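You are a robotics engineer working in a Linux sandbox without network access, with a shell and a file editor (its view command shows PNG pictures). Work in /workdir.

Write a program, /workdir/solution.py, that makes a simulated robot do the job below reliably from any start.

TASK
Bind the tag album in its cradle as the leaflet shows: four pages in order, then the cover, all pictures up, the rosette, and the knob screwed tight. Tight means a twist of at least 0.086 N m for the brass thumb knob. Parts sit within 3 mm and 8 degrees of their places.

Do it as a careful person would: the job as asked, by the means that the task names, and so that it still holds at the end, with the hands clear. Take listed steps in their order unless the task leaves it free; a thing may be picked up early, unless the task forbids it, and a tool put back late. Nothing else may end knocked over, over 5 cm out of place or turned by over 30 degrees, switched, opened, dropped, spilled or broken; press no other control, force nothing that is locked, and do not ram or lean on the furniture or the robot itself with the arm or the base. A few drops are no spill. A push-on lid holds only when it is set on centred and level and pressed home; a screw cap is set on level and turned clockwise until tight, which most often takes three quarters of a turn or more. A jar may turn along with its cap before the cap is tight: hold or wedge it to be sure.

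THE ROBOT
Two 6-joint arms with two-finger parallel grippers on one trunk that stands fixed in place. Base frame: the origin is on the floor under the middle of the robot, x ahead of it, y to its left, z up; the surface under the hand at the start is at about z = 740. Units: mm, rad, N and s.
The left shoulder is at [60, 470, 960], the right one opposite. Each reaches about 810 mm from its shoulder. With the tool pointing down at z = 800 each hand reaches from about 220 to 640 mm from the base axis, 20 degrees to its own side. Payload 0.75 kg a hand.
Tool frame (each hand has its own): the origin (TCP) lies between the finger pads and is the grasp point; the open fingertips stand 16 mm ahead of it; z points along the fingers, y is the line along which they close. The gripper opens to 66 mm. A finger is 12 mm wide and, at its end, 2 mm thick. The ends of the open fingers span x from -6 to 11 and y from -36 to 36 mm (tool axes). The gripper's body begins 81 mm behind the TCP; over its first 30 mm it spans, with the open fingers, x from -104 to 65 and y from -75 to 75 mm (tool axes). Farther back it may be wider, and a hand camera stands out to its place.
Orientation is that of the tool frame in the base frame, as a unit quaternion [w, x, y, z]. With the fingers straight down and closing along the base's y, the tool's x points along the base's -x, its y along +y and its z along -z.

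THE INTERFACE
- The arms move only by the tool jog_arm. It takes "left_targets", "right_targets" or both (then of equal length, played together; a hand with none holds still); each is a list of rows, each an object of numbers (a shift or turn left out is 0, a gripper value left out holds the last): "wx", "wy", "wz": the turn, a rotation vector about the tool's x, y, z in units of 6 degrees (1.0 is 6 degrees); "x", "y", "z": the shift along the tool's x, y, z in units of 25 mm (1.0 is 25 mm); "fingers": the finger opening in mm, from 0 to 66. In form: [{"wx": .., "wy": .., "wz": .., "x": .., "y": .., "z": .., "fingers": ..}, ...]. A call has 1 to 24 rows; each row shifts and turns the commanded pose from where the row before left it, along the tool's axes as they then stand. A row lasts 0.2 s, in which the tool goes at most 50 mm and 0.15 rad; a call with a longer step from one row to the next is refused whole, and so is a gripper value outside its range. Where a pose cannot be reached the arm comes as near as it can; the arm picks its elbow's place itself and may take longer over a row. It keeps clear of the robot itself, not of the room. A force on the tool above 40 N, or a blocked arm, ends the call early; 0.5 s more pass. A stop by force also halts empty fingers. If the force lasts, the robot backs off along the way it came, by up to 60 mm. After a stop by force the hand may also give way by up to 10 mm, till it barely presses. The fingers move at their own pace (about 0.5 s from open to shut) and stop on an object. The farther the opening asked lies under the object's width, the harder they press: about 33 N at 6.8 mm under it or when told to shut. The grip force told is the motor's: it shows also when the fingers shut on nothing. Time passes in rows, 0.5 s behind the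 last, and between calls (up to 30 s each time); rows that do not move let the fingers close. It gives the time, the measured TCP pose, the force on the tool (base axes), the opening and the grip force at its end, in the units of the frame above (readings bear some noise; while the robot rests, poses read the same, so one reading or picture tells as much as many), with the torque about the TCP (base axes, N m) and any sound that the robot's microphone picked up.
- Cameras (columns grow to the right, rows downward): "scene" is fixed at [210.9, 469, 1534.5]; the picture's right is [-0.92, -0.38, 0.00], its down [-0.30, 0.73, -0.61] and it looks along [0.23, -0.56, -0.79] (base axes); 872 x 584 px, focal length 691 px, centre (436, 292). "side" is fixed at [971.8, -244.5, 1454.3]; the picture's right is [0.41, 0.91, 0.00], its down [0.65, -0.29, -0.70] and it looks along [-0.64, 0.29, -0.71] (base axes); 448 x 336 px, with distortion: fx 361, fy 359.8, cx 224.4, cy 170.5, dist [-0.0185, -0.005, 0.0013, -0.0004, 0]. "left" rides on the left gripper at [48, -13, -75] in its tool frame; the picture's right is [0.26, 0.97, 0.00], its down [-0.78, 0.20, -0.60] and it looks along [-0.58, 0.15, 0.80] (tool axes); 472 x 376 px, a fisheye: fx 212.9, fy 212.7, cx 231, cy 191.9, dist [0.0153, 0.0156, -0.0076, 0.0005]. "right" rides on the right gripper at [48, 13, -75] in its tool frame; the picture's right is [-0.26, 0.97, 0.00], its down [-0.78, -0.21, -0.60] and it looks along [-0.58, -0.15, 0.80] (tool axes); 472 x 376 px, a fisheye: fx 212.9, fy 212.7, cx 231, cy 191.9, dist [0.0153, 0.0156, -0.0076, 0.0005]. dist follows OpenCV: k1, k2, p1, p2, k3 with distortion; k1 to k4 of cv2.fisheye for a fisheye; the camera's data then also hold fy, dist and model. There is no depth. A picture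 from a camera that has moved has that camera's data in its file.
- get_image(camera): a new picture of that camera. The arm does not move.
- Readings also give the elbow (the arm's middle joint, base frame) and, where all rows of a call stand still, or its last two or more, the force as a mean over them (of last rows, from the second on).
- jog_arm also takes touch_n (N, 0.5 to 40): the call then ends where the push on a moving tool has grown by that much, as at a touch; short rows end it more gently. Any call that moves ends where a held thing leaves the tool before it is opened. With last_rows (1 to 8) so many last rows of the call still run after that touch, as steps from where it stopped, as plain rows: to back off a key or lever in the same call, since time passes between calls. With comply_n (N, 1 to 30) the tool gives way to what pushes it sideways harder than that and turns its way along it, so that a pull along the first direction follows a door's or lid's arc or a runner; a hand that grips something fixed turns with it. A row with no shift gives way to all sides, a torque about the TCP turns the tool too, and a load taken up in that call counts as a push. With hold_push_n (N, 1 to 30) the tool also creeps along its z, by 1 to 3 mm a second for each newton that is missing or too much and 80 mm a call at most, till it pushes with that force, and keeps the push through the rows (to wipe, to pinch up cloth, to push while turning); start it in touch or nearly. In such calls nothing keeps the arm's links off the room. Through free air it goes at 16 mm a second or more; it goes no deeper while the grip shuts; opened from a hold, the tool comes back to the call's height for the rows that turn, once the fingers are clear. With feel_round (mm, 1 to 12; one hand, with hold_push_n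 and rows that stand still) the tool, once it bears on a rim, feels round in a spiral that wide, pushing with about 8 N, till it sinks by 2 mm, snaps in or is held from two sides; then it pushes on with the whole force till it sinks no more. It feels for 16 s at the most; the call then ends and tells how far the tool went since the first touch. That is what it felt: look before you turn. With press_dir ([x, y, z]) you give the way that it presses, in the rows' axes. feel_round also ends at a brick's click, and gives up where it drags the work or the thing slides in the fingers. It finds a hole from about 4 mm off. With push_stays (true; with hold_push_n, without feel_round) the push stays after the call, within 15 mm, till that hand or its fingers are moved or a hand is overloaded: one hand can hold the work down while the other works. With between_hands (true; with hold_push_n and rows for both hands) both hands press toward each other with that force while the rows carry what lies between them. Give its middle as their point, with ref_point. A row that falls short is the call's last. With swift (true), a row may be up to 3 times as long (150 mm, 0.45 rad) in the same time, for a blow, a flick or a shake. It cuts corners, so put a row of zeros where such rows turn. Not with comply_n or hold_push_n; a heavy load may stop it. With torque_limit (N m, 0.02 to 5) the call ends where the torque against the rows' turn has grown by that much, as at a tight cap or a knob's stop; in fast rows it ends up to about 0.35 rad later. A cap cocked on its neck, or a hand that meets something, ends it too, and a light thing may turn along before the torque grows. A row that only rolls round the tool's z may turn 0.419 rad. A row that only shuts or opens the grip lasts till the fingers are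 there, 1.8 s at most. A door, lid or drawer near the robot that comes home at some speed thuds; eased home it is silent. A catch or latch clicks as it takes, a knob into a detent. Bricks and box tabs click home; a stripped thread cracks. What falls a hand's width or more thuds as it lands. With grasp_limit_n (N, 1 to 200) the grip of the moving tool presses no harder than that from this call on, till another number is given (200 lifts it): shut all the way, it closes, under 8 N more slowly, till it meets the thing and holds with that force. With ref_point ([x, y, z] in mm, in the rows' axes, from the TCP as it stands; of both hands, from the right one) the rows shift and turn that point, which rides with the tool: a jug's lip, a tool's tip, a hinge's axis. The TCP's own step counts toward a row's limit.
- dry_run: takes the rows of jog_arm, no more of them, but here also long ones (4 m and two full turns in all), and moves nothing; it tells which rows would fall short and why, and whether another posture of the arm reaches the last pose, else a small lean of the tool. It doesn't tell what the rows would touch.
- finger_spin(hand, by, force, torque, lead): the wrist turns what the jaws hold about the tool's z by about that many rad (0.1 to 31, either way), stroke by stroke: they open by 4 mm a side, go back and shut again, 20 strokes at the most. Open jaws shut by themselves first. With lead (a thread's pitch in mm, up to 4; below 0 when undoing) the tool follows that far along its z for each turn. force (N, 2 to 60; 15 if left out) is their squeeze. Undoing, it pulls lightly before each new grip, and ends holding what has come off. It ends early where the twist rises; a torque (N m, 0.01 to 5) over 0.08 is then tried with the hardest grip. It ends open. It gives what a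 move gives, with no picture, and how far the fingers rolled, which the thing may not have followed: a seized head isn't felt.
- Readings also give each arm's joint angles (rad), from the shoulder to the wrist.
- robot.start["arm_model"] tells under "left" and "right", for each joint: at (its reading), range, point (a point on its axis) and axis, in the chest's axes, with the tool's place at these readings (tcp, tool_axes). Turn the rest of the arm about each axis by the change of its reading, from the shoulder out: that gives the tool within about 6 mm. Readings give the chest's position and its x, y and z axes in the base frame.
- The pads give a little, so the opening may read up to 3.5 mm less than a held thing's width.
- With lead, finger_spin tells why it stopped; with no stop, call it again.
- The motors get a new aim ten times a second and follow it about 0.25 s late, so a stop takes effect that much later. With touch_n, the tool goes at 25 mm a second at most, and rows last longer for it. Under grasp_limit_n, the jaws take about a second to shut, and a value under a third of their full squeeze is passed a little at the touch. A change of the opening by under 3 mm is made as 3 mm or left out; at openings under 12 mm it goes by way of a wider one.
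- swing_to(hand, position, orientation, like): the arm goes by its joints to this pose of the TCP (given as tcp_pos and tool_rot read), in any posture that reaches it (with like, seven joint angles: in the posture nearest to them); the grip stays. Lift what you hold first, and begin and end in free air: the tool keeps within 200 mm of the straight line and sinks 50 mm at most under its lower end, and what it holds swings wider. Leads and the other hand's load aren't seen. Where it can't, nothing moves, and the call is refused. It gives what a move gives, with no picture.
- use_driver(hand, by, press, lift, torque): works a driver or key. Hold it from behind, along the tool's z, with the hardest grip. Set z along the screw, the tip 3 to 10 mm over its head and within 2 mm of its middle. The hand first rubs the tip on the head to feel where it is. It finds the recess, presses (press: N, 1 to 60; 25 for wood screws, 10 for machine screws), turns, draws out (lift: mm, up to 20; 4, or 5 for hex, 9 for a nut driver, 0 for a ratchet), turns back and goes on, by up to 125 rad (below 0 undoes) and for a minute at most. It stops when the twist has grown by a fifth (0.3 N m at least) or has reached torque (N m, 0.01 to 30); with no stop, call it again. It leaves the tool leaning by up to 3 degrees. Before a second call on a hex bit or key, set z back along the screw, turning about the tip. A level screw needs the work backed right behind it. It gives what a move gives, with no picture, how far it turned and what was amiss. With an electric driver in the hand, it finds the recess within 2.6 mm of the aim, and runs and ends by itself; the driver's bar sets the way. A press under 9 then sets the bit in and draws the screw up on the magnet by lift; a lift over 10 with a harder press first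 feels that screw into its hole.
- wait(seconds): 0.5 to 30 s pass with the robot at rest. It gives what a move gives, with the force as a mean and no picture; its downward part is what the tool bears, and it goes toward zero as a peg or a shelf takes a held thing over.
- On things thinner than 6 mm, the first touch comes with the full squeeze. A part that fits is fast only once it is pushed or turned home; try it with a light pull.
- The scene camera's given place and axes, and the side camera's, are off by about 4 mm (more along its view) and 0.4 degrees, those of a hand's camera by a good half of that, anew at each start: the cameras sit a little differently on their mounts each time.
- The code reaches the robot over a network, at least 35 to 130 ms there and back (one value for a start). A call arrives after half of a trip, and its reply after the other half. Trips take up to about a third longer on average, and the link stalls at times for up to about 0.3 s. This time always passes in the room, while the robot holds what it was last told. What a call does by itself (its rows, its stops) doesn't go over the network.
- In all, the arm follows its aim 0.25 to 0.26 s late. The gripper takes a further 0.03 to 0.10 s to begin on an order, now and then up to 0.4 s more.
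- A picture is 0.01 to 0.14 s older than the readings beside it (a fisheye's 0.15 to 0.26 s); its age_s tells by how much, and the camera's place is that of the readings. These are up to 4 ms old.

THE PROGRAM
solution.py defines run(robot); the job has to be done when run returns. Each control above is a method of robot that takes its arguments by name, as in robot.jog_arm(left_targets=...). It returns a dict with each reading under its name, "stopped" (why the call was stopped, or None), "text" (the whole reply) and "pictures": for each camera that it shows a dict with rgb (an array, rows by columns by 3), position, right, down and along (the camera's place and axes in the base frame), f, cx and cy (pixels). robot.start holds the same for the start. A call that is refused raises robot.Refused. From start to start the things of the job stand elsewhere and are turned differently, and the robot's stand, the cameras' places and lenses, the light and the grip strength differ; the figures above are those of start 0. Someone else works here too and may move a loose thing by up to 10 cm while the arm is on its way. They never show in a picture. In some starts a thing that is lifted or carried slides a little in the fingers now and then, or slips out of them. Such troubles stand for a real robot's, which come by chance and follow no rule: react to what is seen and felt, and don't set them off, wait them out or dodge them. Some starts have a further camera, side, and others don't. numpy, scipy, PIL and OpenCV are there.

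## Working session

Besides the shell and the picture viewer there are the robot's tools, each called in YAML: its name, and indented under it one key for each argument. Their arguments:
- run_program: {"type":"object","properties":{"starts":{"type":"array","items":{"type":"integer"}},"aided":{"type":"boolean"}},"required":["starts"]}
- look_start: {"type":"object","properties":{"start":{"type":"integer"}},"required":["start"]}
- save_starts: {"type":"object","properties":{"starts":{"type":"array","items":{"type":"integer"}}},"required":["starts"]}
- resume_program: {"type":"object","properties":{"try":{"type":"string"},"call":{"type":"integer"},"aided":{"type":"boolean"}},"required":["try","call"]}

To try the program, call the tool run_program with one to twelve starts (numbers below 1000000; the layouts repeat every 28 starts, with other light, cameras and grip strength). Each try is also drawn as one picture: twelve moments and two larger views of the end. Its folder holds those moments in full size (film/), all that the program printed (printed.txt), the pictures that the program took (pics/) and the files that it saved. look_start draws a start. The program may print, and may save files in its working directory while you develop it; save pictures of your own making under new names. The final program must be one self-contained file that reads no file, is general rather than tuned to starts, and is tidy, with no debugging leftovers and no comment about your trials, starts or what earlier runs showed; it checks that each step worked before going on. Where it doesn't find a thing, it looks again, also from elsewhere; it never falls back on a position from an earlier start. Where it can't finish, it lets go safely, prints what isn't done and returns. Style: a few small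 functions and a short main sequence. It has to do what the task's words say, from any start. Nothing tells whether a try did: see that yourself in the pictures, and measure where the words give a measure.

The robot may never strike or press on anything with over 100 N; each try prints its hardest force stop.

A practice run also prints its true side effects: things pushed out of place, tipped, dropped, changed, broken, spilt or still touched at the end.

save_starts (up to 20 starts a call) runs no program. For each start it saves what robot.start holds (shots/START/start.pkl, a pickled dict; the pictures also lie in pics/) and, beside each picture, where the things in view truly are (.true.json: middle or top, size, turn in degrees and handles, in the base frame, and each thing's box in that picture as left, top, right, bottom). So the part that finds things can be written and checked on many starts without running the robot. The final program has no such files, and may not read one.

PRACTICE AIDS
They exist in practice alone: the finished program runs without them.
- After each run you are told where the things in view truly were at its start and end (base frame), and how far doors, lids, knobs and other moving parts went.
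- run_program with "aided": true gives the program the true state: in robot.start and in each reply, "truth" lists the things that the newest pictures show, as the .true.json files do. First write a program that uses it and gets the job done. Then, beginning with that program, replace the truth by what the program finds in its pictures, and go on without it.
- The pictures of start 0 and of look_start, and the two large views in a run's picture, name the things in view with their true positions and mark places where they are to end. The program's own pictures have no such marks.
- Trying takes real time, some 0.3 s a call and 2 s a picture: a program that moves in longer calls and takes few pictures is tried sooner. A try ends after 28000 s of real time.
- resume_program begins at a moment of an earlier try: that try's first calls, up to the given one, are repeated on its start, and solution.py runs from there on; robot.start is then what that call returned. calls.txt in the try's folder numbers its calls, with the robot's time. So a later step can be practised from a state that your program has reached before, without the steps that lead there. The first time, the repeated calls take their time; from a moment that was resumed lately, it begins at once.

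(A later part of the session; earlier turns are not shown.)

View /workdir/v/b.png

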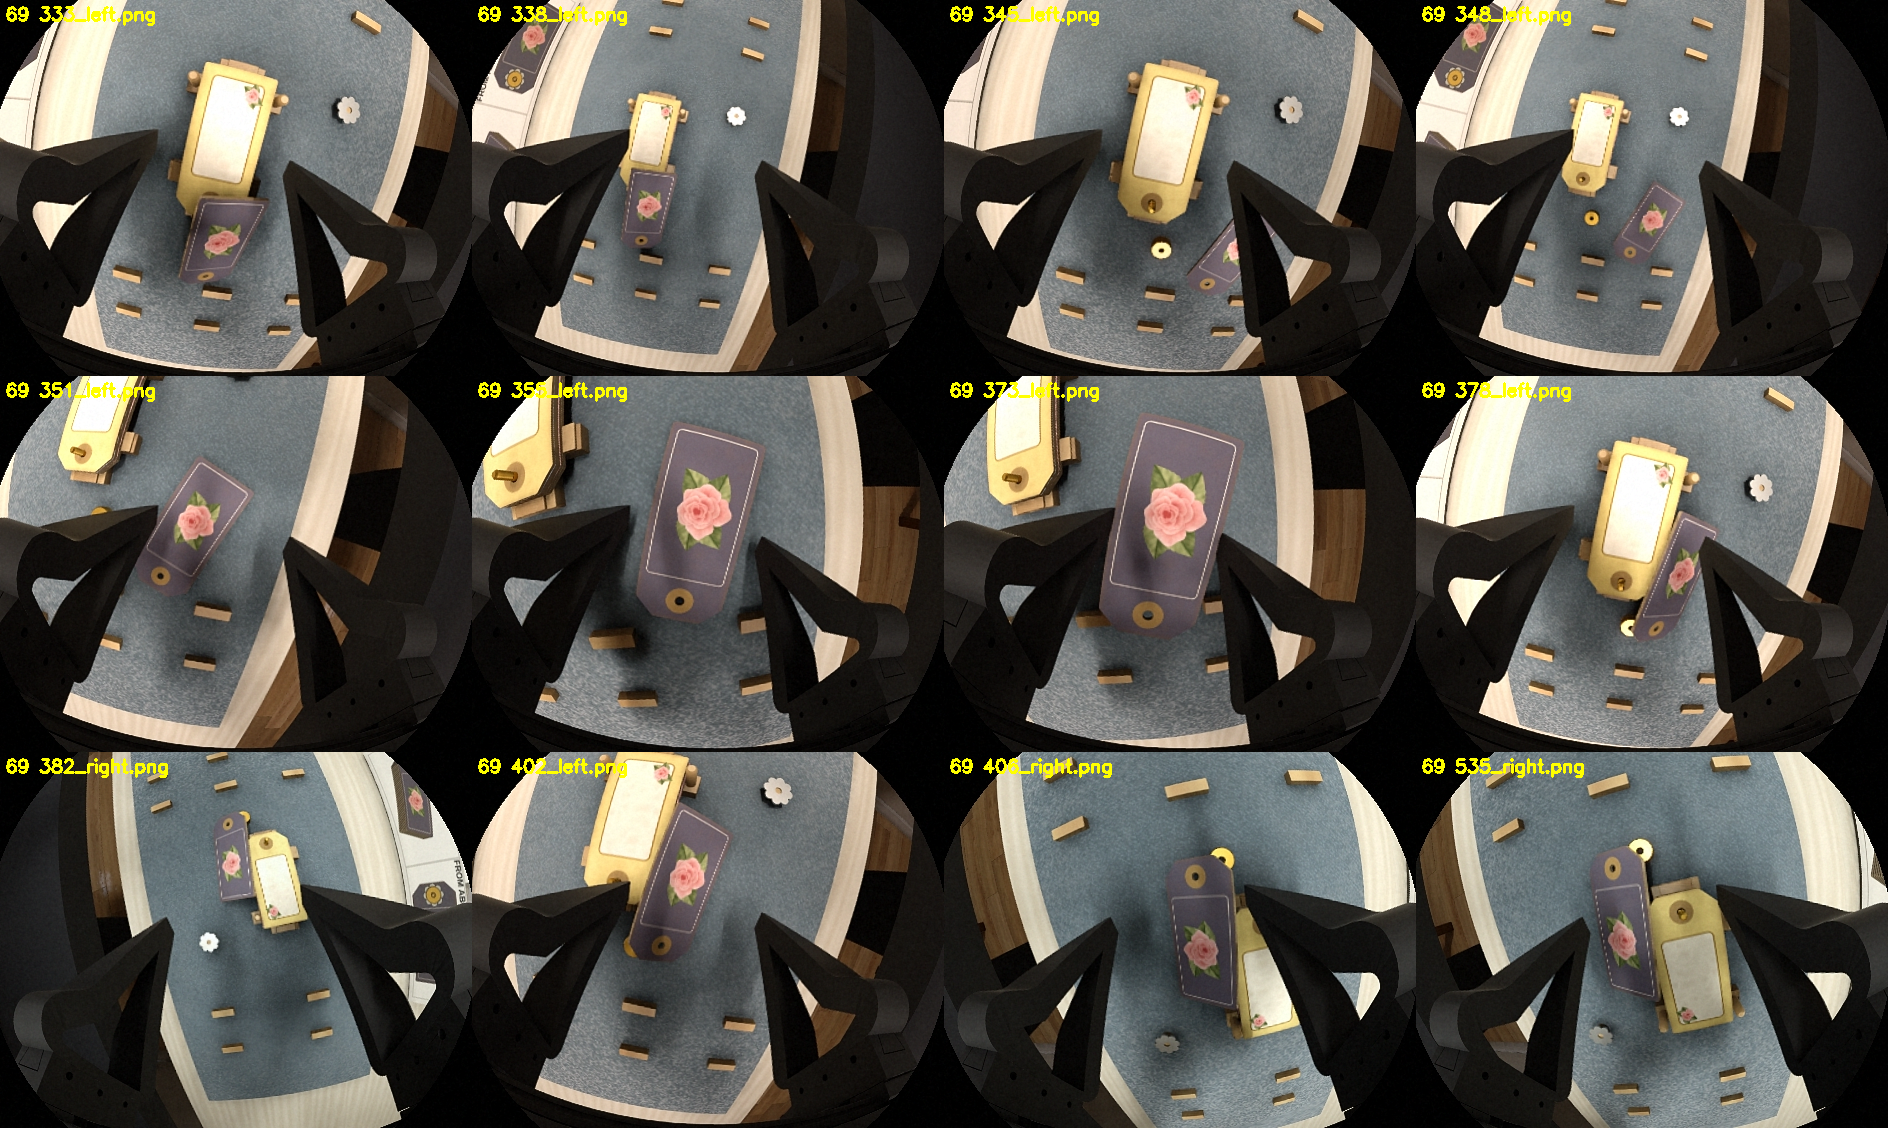

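View /workdir/v/a.png

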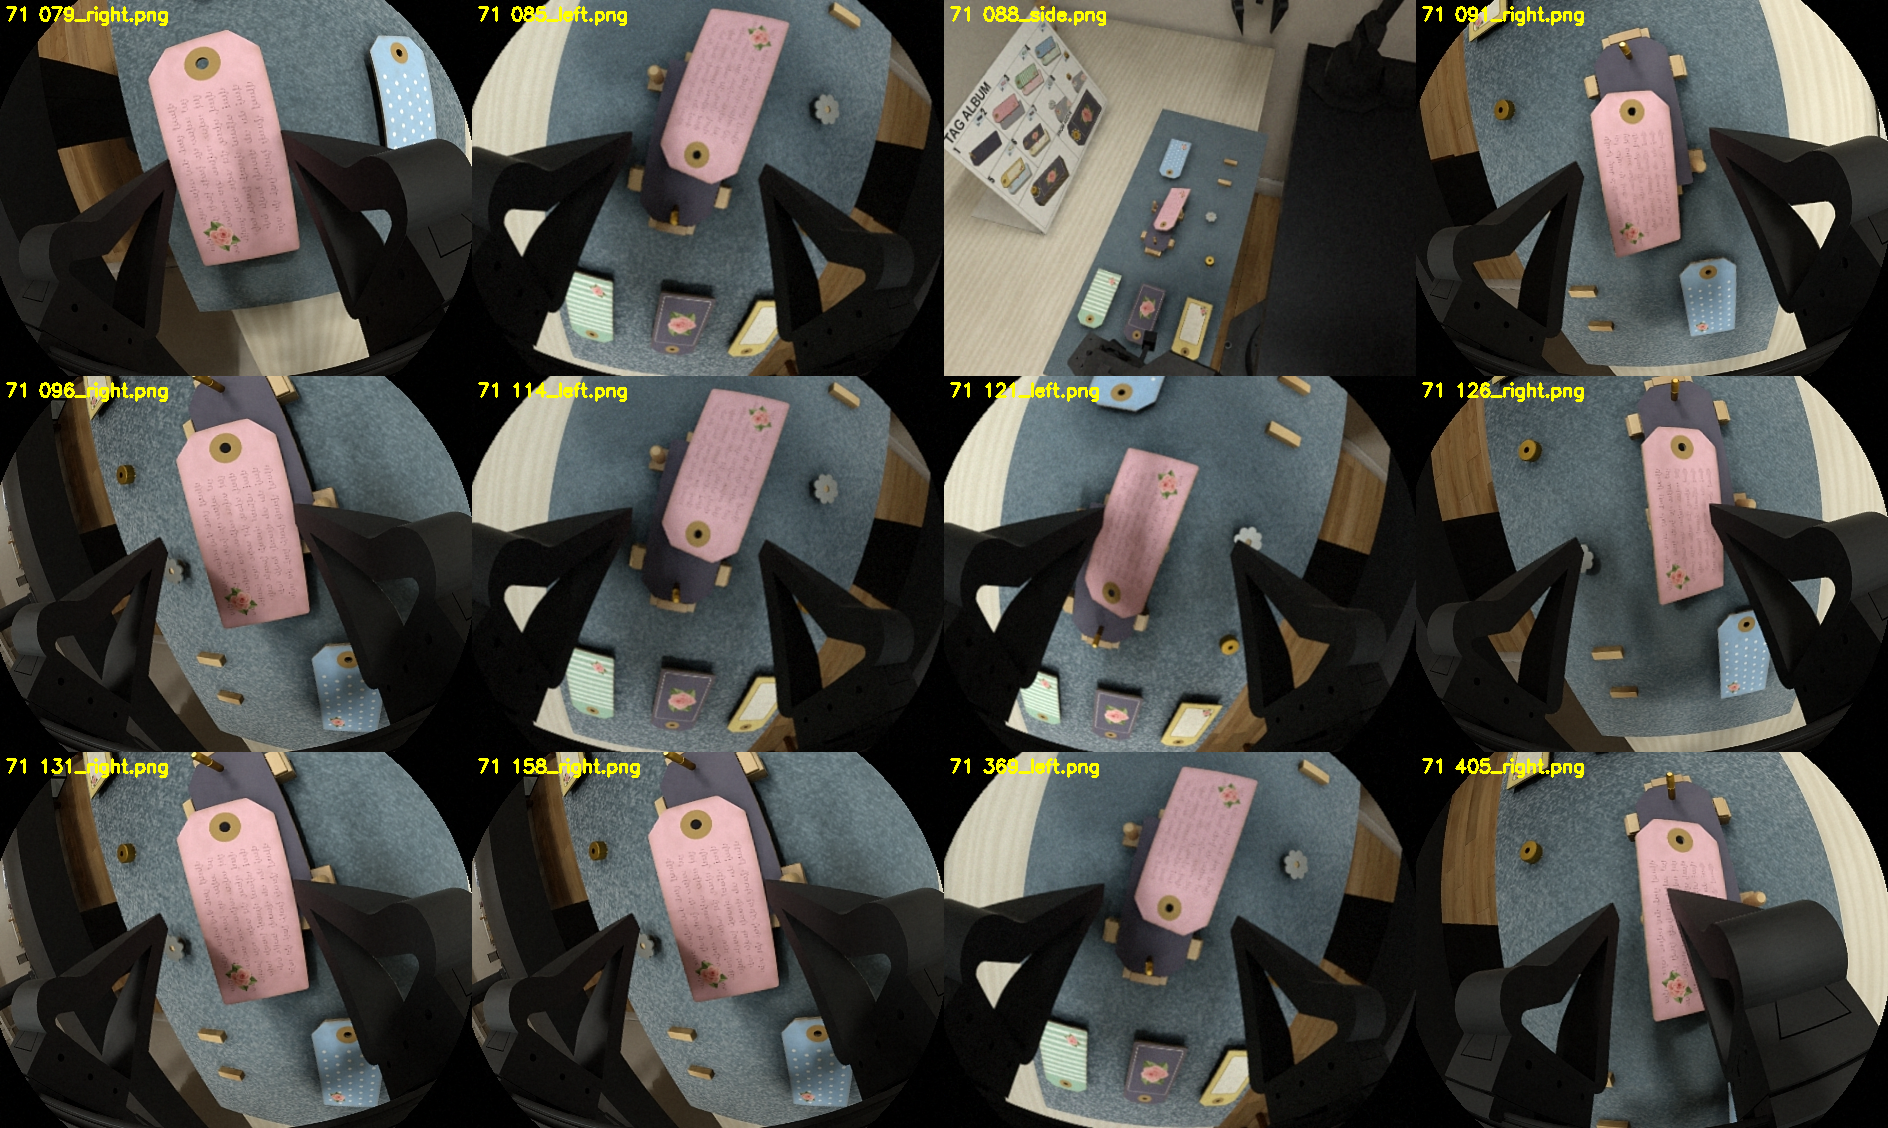

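```bash
cd /workdir; wc -l p1.py p2.py; cat p1.py
```

```text
  480 p1.py
  682 p2.py
 1162 total
"""Binds the tag album in its cradle: four pages, the cover, the rosette, and the knob screwed tight."""
from contextlib import suppress
from dataclasses import dataclass, replace

import cv2
import numpy as np
from numpy.linalg import inv, norm
from scipy.optimize import least_squares
from scipy.spatial.transform import Rotation


class Trouble(Exception):
    """A step did not work out."""


class Absent(Trouble):
    """A part is not where it should be."""


class Lost(Trouble):
    """The board is not where it was."""


# ---------------------------------------------------------------- geometry (mm, rad; poses are 4 x 4)

def rot(vector):
    return cv2.Rodrigues(np.asarray(vector, float))[0]


def rotvec(matrix):
    return Rotation.from_matrix(matrix).as_rotvec()


def frame(shift=(0, 0, 0), turn=(0, 0, 0)):
    """A pose from a shift and a rotation vector or matrix."""
    pose = np.eye(4)
    pose[:3, :3] = rot(turn) if np.ndim(turn) == 1 else Rotation.from_matrix(turn).as_matrix()
    pose[:3, 3] = shift
    return pose


def spin(angle):
    return frame(turn=(0, 0, angle))


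def raised(pose, height):
    return frame((0, 0, height)) @ pose


def apply(pose, points):
    return np.asarray(points, float) @ pose[:3, :3].T + pose[:3, 3]


def gap(start, end):
    """Shift and turn from one pose to another, in the outer frame."""
    return np.r_[end[:3, 3] - start[:3, 3], rotvec(end[:3, :3] @ start[:3, :3].T)]


def line(start, end, step, turn=0.11):
    """Poses along the straight way from start to end."""
    move = gap(start, end)
    count = int(max(norm(move[:3]) / step, norm(move[3:]) / turn)) + 1
    return [frame(start[:3, 3] + move[:3] * k, rot(move[3:] * k) @ start[:3, :3])
            for k in np.arange(1, count + 1) / count]


def hand_at(point, heading, tilt=0, at=(0, 0, 0)):
    """Fingers down, the camera's side towards heading and lifted by tilt (degrees), tool point at on point."""
    turn = rot((0, 0, np.radians(heading))) @ rot((np.pi, 0, 0)) @ rot((0, np.radians(tilt), 0))
    return frame(point, turn) @ frame(-np.asarray(at, float))


def contour(corners, step=3.0):
    """An outline: points along a polyline, and the way it runs at each."""
    points, ways = [], []
    for a, b in zip(np.array(corners[:-1], float), np.array(corners[1:], float)):
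        count = max(2, int(norm(b - a) / step))
        points += [a + (b - a) * (k + 0.5) / count for k in range(count)]
        ways += [(b - a) / norm(b - a)] * count
    return np.array(points), np.array(ways)


def arc(radius, centre=(0, 0, 0), degrees=range(0, 360, 12)):
    angles = np.radians(degrees)
    outward = np.c_[np.cos(angles), np.sin(angles), 0 * angles]
    return centre + radius * outward, np.cross((0, 0, 1), outward)


# ---------------------------------------------------------------- the kit
# A part's frame lies in the middle of its top face, y towards a tag's hole. The board's frame lies
# on the mat under the middle of the cradle, y towards the post. Loose parts wait on risers around it.

MAT_Z = 748.0
HOLE, PIN = np.array([(0, 44, 0), (-31.5, -40, 0)])
RISER_TOP, BACK_TOP, THREAD_TOP, POST_TOP = 12.0, 15.0, 35.0, 41.0
CRADLE = np.array([36, 66, 36])  # how far it extends along each axis
TAG = np.array([(27, -57.5), (27, 45.5), (15, 57.5), (-15, 57.5), (-27, 45.5), (-27, -57.5)])
TAG_RIM = contour([(*corner, 0) for corner in [*TAG, TAG[0]]])
TAG_OUTLINES = [TAG_RIM, arc(8.25, HOLE)]
PETALS = tuple(map(np.vstack, zip(*(arc(3.7, apply(spin(np.radians(a)), (8.9, 0, 0)), range(a - 54, a + 55, 18))
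                                    for a in range(0, 360, 45)))))

# Colours as warmth, purpleness and lightness, each relative to the mat's.
MAT, PURPLE, ROSE, LABEL = (0, 0, 0), (0.08, 0.1, -0.05), (0.5, 0.17, 0.4), (0.25, 0, 0.6)
EYELET = (0.58, 0, 0.1)


@dataclass(eq=False)
class Part:
    """A tag or a disc: its colours, its size, its outlines, and the ways to seek their edges (see find_edges)."""
    name: str
    colour: tuple
    middle: tuple
    width: float
    thickness: float
    outlines: list
    by_hue: tuple = (False,)

    @property
    def is_tag(self):
        return self.outlines[0] is TAG_RIM

    @property
    def mouth(self):
        """The lower end of the part's hole."""
        return HOLE * self.is_tag - (0, 0, self.thickness)


def page(name, colour, middle=None):
    return Part(name, colour, middle or colour, 54, 2.5, TAG_OUTLINES)


BACK = Part("back cover", PURPLE, PURPLE, 54, 3, [TAG_RIM], (True,))
COVER = Part("front cover", PURPLE, ROSE, 54, 2.8, TAG_OUTLINES, (True,))
ROSETTE = Part("rosette", (0.19, 0.01, 0.35), MAT, 25, 2, [PETALS, arc(2.65, degrees=range(0, 360, 30))])
KNOB = Part("knob", (0.85, -0.21, 0.2), MAT, 18.2, 11, [arc(9.1), arc(2.65, degrees=range(0, 360, 24))],
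            (False, True))
PARTS = [page("pink page", (0.33, 0.16, 0.36)), page("green page", (0.14, -0.05, 0.58)),
         page("blue page", (-0.09, 0.01, 0.49)), page("yellow page", (0.62, -0.13, 0.43), LABEL),
         COVER, ROSETTE, KNOB]


# ---------------------------------------------------------------- pictures

def best_of(scored):
    return max(scored, key=lambda each: each[0])


def camera_pose(picture):
    return frame(picture["position"], np.array([picture["right"], picture["down"], picture["along"]]).T)


def sample(image, pixels):
    return cv2.remap(image, np.float32(pixels), None, cv2.INTER_LINEAR)


class View:
    """A picture and the pose of its camera in the base frame."""

    def __init__(self, picture, pose=None, hidden=()):
        self.lens, self.rgb = picture, picture["rgb"].astype(np.float32)
        self.pose = camera_pose(picture) if pose is None else pose
        self.smooth = cv2.GaussianBlur(self.rgb, (0, 0), 0.6)
        self.clear = np.pad(np.ones(np.subtract(self.rgb.shape[:2], 8), np.float32), 4)
        self.hide(hidden)
        self.mat = np.zeros(3)
        tones, clear = self.tones(frame((0, 0, MAT_Z)), (280, 620, -400, 340), 4, 0.5)
        bluish = (clear > 0.9) & (tones[..., 0] < 0.04) & (abs(tones[..., 1] + 0.03) < 0.07) & (tones[..., 2] > 4.1)
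        self.mat = np.median(tones[bluish], 0) if bluish.any() else np.array([-0.14, -0.03, 4.85])

    def hide(self, polygons):
        for points in polygons:
            corners = [np.int32(self.pixels(np.eye(4), points))]
            cv2.fillPoly(self.clear, corners, 0)
            cv2.polylines(self.clear, corners, True, 0, 7)

    def pixels(self, pose, points):
        """Where points, given in the frame pose, lie in the picture."""
        x, y, z = np.moveaxis(apply(inv(self.pose) @ pose, points), -1, 0)
        lens, k = self.lens, self.lens.get("dist")
        if lens.get("model") == "fisheye":
            radius = np.hypot(x, y) + 1e-9
            angle = np.arctan2(radius, z)
            scale = angle * np.polyval([*k[::-1], 1], angle ** 2) / radius
            u, v = x * scale, y * scale
        else:
            u, v = x / z, y / z
            if k is not None:
                square = np.minimum(u * u + v * v, 1.5)
                scale = np.polyval([k[4], k[1], k[0], 1], square) + 2 * k[2] * v + 2 * k[3] * u
                u, v = u * scale + k[3] * square, v * scale + k[2] * square
        return np.stack([lens["f"] * u + lens["cx"], lens.get("fy", lens["f"]) * v + lens["cy"]], -1)

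    def flatten(self, images, pose, box, size):
        """Images as seen square onto the xy plane of pose, over box (x0, x1, y0, y1), size mm a pixel."""
        x, y = np.meshgrid(np.arange(*box[:2], size), np.arange(*box[2:], size))
        grid = self.pixels(pose, np.stack([x, y, 0 * x], -1))
        return [sample(image, grid) for image in images]

    def tones(self, pose, box, size, blur):
        """Flattened maps of warmth, purpleness and lightness, and of what is in clear view."""
        rgb, clear = self.flatten([self.smooth, self.clear], pose, box, size)
        red, green, blue = cv2.split(np.log(cv2.GaussianBlur(rgb, (0, 0), blur) + 12))
        return np.dstack([red - blue, (red + blue) / 2 - green, (red + green + blue) / 3]) - self.mat, clear

    def shows(self, pose, points):
        return sample(self.clear, self.pixels(pose, points)[None])[0] > 0.9

    def eye(self, pose):
        return apply(inv(pose), self.pose[:3, 3])


def likeness(tones, colour):
    """From 0 to 1: how much more the tones look like this colour than like the mat, a cover or anything else."""
    def odds(mean):
        spread = 0.22 * np.abs(mean) * (1, 1, 0) + (0.045, 0.025, 0.32)
        return np.exp(-0.5 * (((tones - mean) / spread) ** 2).sum(-1))

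    return odds(colour) / (0.03 + sum(map(odds, {colour, MAT, PURPLE})))


def template(part, angle, size):
    """Weights for where a part's own colour, that of its middle (or surroundings) and its eyelet should show."""
    half = (70 if part.is_tag else 22) // size
    v, u = np.mgrid[-half:half + 1, -half:half + 1] * size
    x, y = u * np.cos(angle) + v * np.sin(angle), v * np.cos(angle) - u * np.sin(angle)
    if part.is_tag:
        out = np.max([abs(x) - 27, abs(y) - 57.5, (abs(x) + y - 72.5) / 2 ** 0.5], 0)
        eyelet, middle = np.hypot(x, y - HOLE[1]), np.hypot(x, y + 10) < 10
        inner = (out < 0) & (eyelet > 9) & ((part.middle == part.colour) | (abs(x) > 17) | (abs(y + 10) > 36))
        masks = inner, (out > 0) & (out < 7), middle, (eyelet > 3.5) & (eyelet < 7.5)
    else:
        out = np.hypot(x, y) - part.width / 2
        ring = (out > 1) & (out < 8)
        masks = (out < -1) & (np.hypot(x, y) > 3.5), ring, ring, 0 * ring
    inner, ring, middle, eyelet = (mask / max(mask.sum(), 1) for mask in masks)
    return np.float32(np.dstack([(0.65 if part.is_tag else 0.75) * (inner - ring), 0.25 * middle, 0.1 * eyelet]))


def spot(view, part, guess, reach, turn=180):
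    """Seeks a part by colour and shape in the plane of guess, within reach (x, y) and turn degrees of it.

    Gives a score up to 1 and the rough pose.
    """
    size, margin = (2, 70) if part.is_tag else (1, 22)
    (dx, dy), turn = np.broadcast_to(reach, 2), turn * part.is_tag
    box = -dx - margin, dx + margin + 1, -dy - margin, dy + margin + 1
    tones, clear = view.tones(guess, box, size, 0.8)
    glare, = view.flatten([np.float32(view.smooth.max(2) > 247)], guess, box, size)
    doubt = np.maximum(0.3 * (1 - clear), 0.45 * glare)
    colours = part.colour, part.middle, EYELET if len(part.outlines) > 1 else part.colour
    maps = np.float32(np.dstack([np.maximum(likeness(tones, colour) * clear, doubt) for colour in colours]))
    found = []
    for angle in np.radians(np.arange(-turn, turn + 1, 3 if turn < 45 else 6)):
        _, score, _, (i, j) = cv2.minMaxLoc(cv2.matchTemplate(maps, template(part, angle, size), cv2.TM_CCORR))
        found.append((score, i * size - dx, j * size - dy, angle))
    score, x, y, angle = max(found)
    return score, guess @ frame((x, y, 0), (0, 0, angle))


def find_edges(view, pose, outline, reach, by_hue=True):
    """Points of an outline, the pixels where its edge is seen near them, and the edge's normals there.

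    With by_hue the edge is sought in the blend of colours that best tells inside from outside all along
    the outline, else in the plain contrast at each point.
    """
    points, ways = outline
    at = view.pixels(pose, points)
    along = view.pixels(pose, points + 0.1 * ways) - at
    along /= norm(along, axis=1, keepdims=True)
    across = along[:, ::-1] * (-1, 1)
    steps = np.arange(-reach - 1.5, reach + 1.6, 0.5)
    probes = at[:, None] + steps[:, None] * across[:, None]
    colours = np.mean([sample(view.smooth, probes + k * along[:, None]) for k in (-1, 0, 1)], 0) + 30
    inside, outside = colours[:, 0], colours[:, -1]
    near, far = np.log(inside), np.log(outside)
    if by_hue:
        contrast = np.median(near, 0) - far
        blend = contrast @ inv(np.cov(near.T) + np.cov(far.T) + 0.002 * np.eye(3))
    else:
        contrast, blend = near - far, near - far
    blend /= np.maximum((blend * contrast).sum(1), 0.12 * norm(blend, axis=1))[:, None] + 1e-9
    profile = np.einsum("psc,pc->ps", colours, 2 * blend / (inside + outside))
    fall, steps = profile[:, :-4] - profile[:, 4:], steps[2:-2]
    peaks = (fall[:, 1:-1] >= fall[:, :-2]) & (fall[:, 1:-1] >= fall[:, 2:]) & (fall[:, 1:-1] > 0.25)
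    best = np.argmax(peaks * (fall * np.exp(-0.5 * (steps / reach) ** 2))[:, 1:-1], 1) + 1
    a, b, c = (fall[np.arange(len(best)), best + k] for k in (-1, 0, 1))
    offset = steps[best] + 0.25 * (a - c) / np.minimum(a - 2 * b + c, -1e-9)
    seen = at + offset[:, None] * across
    good = peaks.any(1) & view.shows(pose, points) & (sample(view.clear, seen[None])[0] > 0.9)
    return points[good], seen[good], across[good]


def solve_pose(view, pose, points, seen, normals, prior, spread, slack):
    """The pose near prior that puts points on the pixels seen, as measured along normals; and the misses."""
    def misses(trial):
        return ((view.pixels(trial, points) - seen) * normals).sum(1)

    sigma = np.repeat(spread, 6 // len(spread)).astype(float)
    for _ in range(3):
        miss, off = misses(pose), inv(prior) @ pose
        slope = np.stack([(misses(pose @ frame(d[:3], d[3:])) - miss) / 1e-4 for d in np.eye(6) * 1e-4], 1)
        weighted = slope.T / (1 + (miss / slack) ** 2) ** 2
        step = np.linalg.solve(weighted @ slope + np.diag(sigma ** -2),
                               -weighted @ miss - np.r_[off[:3, 3], rotvec(off[:3, :3])] / sigma ** 2)
        pose = pose @ frame(step[:3], step[3:])
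    return pose, misses(pose)


def fit_outlines(view, prior, outlines, spread, reach, by_hue=False):
    """Fits a thing's outlines to the picture. Gives the share of them that lies on an edge, and its pose."""
    pose = prior
    for width in (*np.geomspace(reach, 3.5, 3), 3, 3, 2, 2):
        edges = zip(*(find_edges(view, pose, outline, width, by_hue or width > 3) for outline in outlines))
        pose, miss = solve_pose(view, pose, *map(np.vstack, edges), prior, spread, max(0.6, width - 2))
    shown = view.shows(pose, np.vstack([points for points, _ in outlines]))
    return (abs(miss) < 0.8).sum() / max(shown.sum(), len(shown) / 2), pose


def fit_part(view, part, prior, tilt=0.1, reach=6):
    spread = (10, tilt) if part.is_tag else (5, 5, 2, 0.01, 0.01, 0.001 if part is KNOB else 0.2)
    return best_of(fit_outlines(view, prior, part.outlines, spread, reach, way) for way in part.by_hue)


def refit(view, part, best, roughs):
    """Improves on a poor fit by starting anew from other rough poses."""
    for rough in roughs if best[0] < 0.9 else ():
        _, pose = fit_part(view, part, rough, 0.01, 8)
        best = best_of([best, fit_part(view, part, pose, 0.1, 4)])
        if best[0] > 0.95:
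            break
    return best


def fit_tag(view, tag, guess, reach, turn):
    """Fits a tag, which may also lie higher, lower or aslant."""
    moves = np.diag([0, 0, 13, 0.25, 0.3, 0])[2:5]
    leans = [frame(side * move[:3], side * move[3:]) for move in moves for side in (1, -1)]
    flips = (0, np.pi) if turn > 90 else (0,)
    shifts = [frame((0, y, 0), (0, 0, flip)) for y in (0, -12, 12, -24, 24) for flip in flips]
    spotted = (spot(view, tag, guess @ lean, reach, turn)[1] for lean in [frame(), *leans])
    best = refit(view, tag, fit_part(view, tag, guess), (rough @ shift for rough in spotted for shift in shifts))
    for _ in range(2):
        best = refit(view, tag, best, [best[1] @ change for change in shifts + leans])
    return best


def fit_disc(view, disc, guess, reach):
    """Fits the rosette or the knob. It is taken to lie in the guessed plane, unless its size clearly says otherwise."""
    turns = [spin(angle) for angle in ((0, -0.26, 0.26) if disc is ROSETTE else (0,))]
    best = refit(view, disc, fit_part(view, disc, guess), [guess @ turn for turn in turns])
    spotted = (spot(view, disc, guess @ frame((0, 0, z)), reach)[1] for z in (0, -10, 12, 24) if abs(z) <= reach)
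    share, pose = refit(view, disc, best, (rough @ turn for rough in spotted for turn in turns))
    eye, place = view.eye(guess), apply(inv(guess), pose[:3, 3])
    if abs(place[2]) < 8:
        pose[:3, 3] = apply(guess, eye + (place - eye) * eye[2] / (eye[2] - place[2]))
    return share, pose


def measure(view, part, guess, reach=15, turn=18, least=None):
    """The exact pose of a part that is expected near guess. At least that share of its outlines has to show."""
    share, pose = fit_tag(view, part, guess, reach, turn) if part.is_tag else fit_disc(view, part, guess, reach)
    log(f'    measure {part.name} v{getattr(view, "n", 0)} first 0 best {share:.2f}', six(pose, guess)); mark(view, pose, part)  #D
    if share < (least or (0.55 if part.is_tag else 0.35)):
        raise Absent(f"the {part.name} is not where it was expected")
    return pose


def lying_knob(view, guess):
    """The pose, with x along its axis, of the knob on its side: a brass patch of its size in the plane of guess."""
    reach, size, fringe = 45, 0.5, 2
    tones, _ = view.tones(guess, (-reach, reach, -reach, reach), size, 1)
    warm = np.uint8(tones[..., 0] > 0.35)
    for patch in cv2.findContours(warm, cv2.RETR_EXTERNAL, cv2.CHAIN_APPROX_NONE)[0]:
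        centre, sides, angle = cv2.minAreaRect(patch)
        excess = np.sort(sides) * size - fringe - (KNOB.thickness, KNOB.width)
        purpleness = np.median(tones[..., 1][cv2.fillPoly(0 * warm, [patch], 1) > 0])
        if min(sides) > 8: log(f'    patch v{getattr(view, "n", 0)}', np.array(centre) / 2 - 45, excess, angle, purpleness)  #D
        if abs(excess).max() < 2.2 and purpleness < KNOB.colour[1] / 2:
            x, y = np.multiply(centre, size) - reach
            return guess @ frame((x, y, 0), (0, 0, np.radians(angle + 90 * np.argmin(sides))))
    raise Absent("the knob is not where it was expected")


def recognise(view, tag, pose):
    """Gives pose back if what lies there has this tag's colours, and not rather those of another that can show."""
    tags = [part for part in PARTS[max(0, PARTS.index(tag) - 1):] if part.is_tag]
    scores = {other: spot(view, other, pose, 2, 0)[0] for other in tags}
    log('    recognise', tag.name, np.array(list(scores.values())) * 10)  #D
    if scores[tag] < max(0.25, max(scores.values()) - 0.02):
        raise Absent(f"that is not the {tag.name}")
    return pose


def crossing(sightings):
    """The point nearest to lines of sight, each given by an eye and a point."""
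    ways = [(point - eye) / norm(point - eye) for eye, point in sightings]
    across = [np.eye(3) - np.outer(way, way) for way in ways]
    return np.linalg.solve(sum(across), sum(a @ eye for a, (eye, _) in zip(across, sightings)))


def finger_outlines(opening, length):
    """The fingers' edges in the tool frame, as the hand's camera sees them, from their tips back by length."""
    outlines = []
    for side in (1, -1):
        front, back = np.array([(8.1, side * opening / 2, 16), (-1.3, side * opening / 2, 16)])
        corners = [front + length * np.array([0.21, side * 0.46, -1]), front,
                   back, back + length * np.array([-0.33, side * 0.1, -1])]
        outlines.append(contour(corners[::side], 1.2))
    return outlines


class Grain:
    """A map of the mat's grain, by which a hand's camera finds the board even where a part hides the post."""
    BOX, SIZE, TILE = (-180, 120, -220, 220), 0.6, 36

    def __init__(self, view, board):
        tones, clear = view.tones(board, self.BOX, self.SIZE, 1.5)
        grey, = view.flatten([view.rgb.mean(2)], board, self.BOX, self.SIZE)
        mat = (clear > 0.9) & (abs(tones - (0, 0, -0.45)) < (0.13, 0.04, 0.8)).all(-1)
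        self.mat = cv2.erode(np.float32(mat), np.ones((9, 9)))
        fine, broad = (cv2.GaussianBlur(grey * self.mat, (0, 0), blur)
                       / (cv2.GaussianBlur(self.mat, (0, 0), blur) + 1e-6) for blur in (1, 3.5))
        self.image = np.clip((fine - broad) / (broad + 10), -0.1, 0.1) * self.mat

    def match(self, other, reach):
        """Points of another map, and the points of this one that show the same grain."""
        size, rows = self.TILE, []
        shared = cv2.blur(self.mat * other.mat, (size, size))[size // 2:, size // 2:]
        for y in range(reach, self.image.shape[0] - size - reach, 24):
            for x in range(reach, self.image.shape[1] - size - reach, 24):
                if shared[y, x] < 0.7:
                    continue
                scores = cv2.matchTemplate(self.image[y - reach:y + size + reach, x - reach:x + size + reach],
                                           other.image[y:y + size, x:x + size], cv2.TM_CCOEFF_NORMED)
                _, score, _, (i, j) = cv2.minMaxLoc(scores)
                if score > 0.45 and 0 < min(i, j) and max(i, j) < 2 * reach:
                    a, b, c = np.array([scores[j, i - 1:i + 2], scores[j - 1:j + 2, i]]).T
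                    shift = np.array([i, j]) - reach + 0.5 * (a - c) / np.minimum(a - 2 * b + c, -1e-9)
                    rows.append([(x, y), shift + (x, y)])
        if len(rows) < 10:
            raise Lost("the mat's grain is not in view")
        places = (np.array(rows) + (size - 1) / 2) * self.SIZE + self.BOX[::2]
        return np.pad(places, ((0, 0), (0, 0), (0, 1))).swapaxes(0, 1)

    def locate(self, view, guess):
        """The board's pose as view shows it. What is new in the view is added to the map."""
        board = guess
        for reach, slacks in ((28, (20, 8, 3, 1)), (4, (1, 0.5))):
            theirs, points = self.match(Grain(view, board), reach)
            pairs = np.tile(points, (2, 1)), np.tile(view.pixels(board, theirs), (2, 1))
            normals = np.repeat(np.eye(2), len(points), 0)
            for slack in slacks:
                board, miss = solve_pose(view, board, *pairs, normals, guess, (20, 0.2), slack)
        log(f'    grain v{getattr(view, "n", 0)} tiles {len(points)} miss {np.median(abs(miss)):.2f}', six(board, guess))  #D
        if np.median(abs(miss)) > 0.5:
            raise Lost("the mat's grain does not match")
        other = Grain(view, board)
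        self.image, self.mat = np.where(self.mat > 0, self.image, other.image), np.maximum(self.mat, other.mat)
        return board


def level_board(view, board, other_view, other_board, top):
    """Refines the board's pose in view: its tilt by the grain's parallax, the rest by the rim of the top tag."""
    for _ in range(2):
        other_board = Grain(view, board).locate(other_view, other_board)
        theirs, points = Grain(view, board).match(Grain(other_view, other_board), 4)
        seen = other_view.pixels(other_board, theirs)
        rim, rim_seen, normals = find_edges(view, board, (TAG_RIM[0] + (0, 0, top), TAG_RIM[1]), 3)

        def misses(x):
            change = frame(x[:3], x[3:6] / 100)
            eye, rays = view.eye(board @ change), apply(inv(change), points)
            ground = eye + (rays - eye) * (eye[2] / (eye[2] - rays[:, 2:]))
            parallax = other_view.pixels(other_board @ frame(x[6:9], x[9:] / 100), ground) - seen
            return np.r_[3 * parallax.ravel(), ((view.pixels(board @ change, rim) - rim_seen) * normals).sum(1)]

        x = least_squares(misses, np.zeros(12), loss="cauchy", f_scale=0.5).x
        board, other_board = board @ frame(x[:3], x[3:6] / 100), other_board @ frame(x[6:9], x[9:] / 100)
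    return board
```

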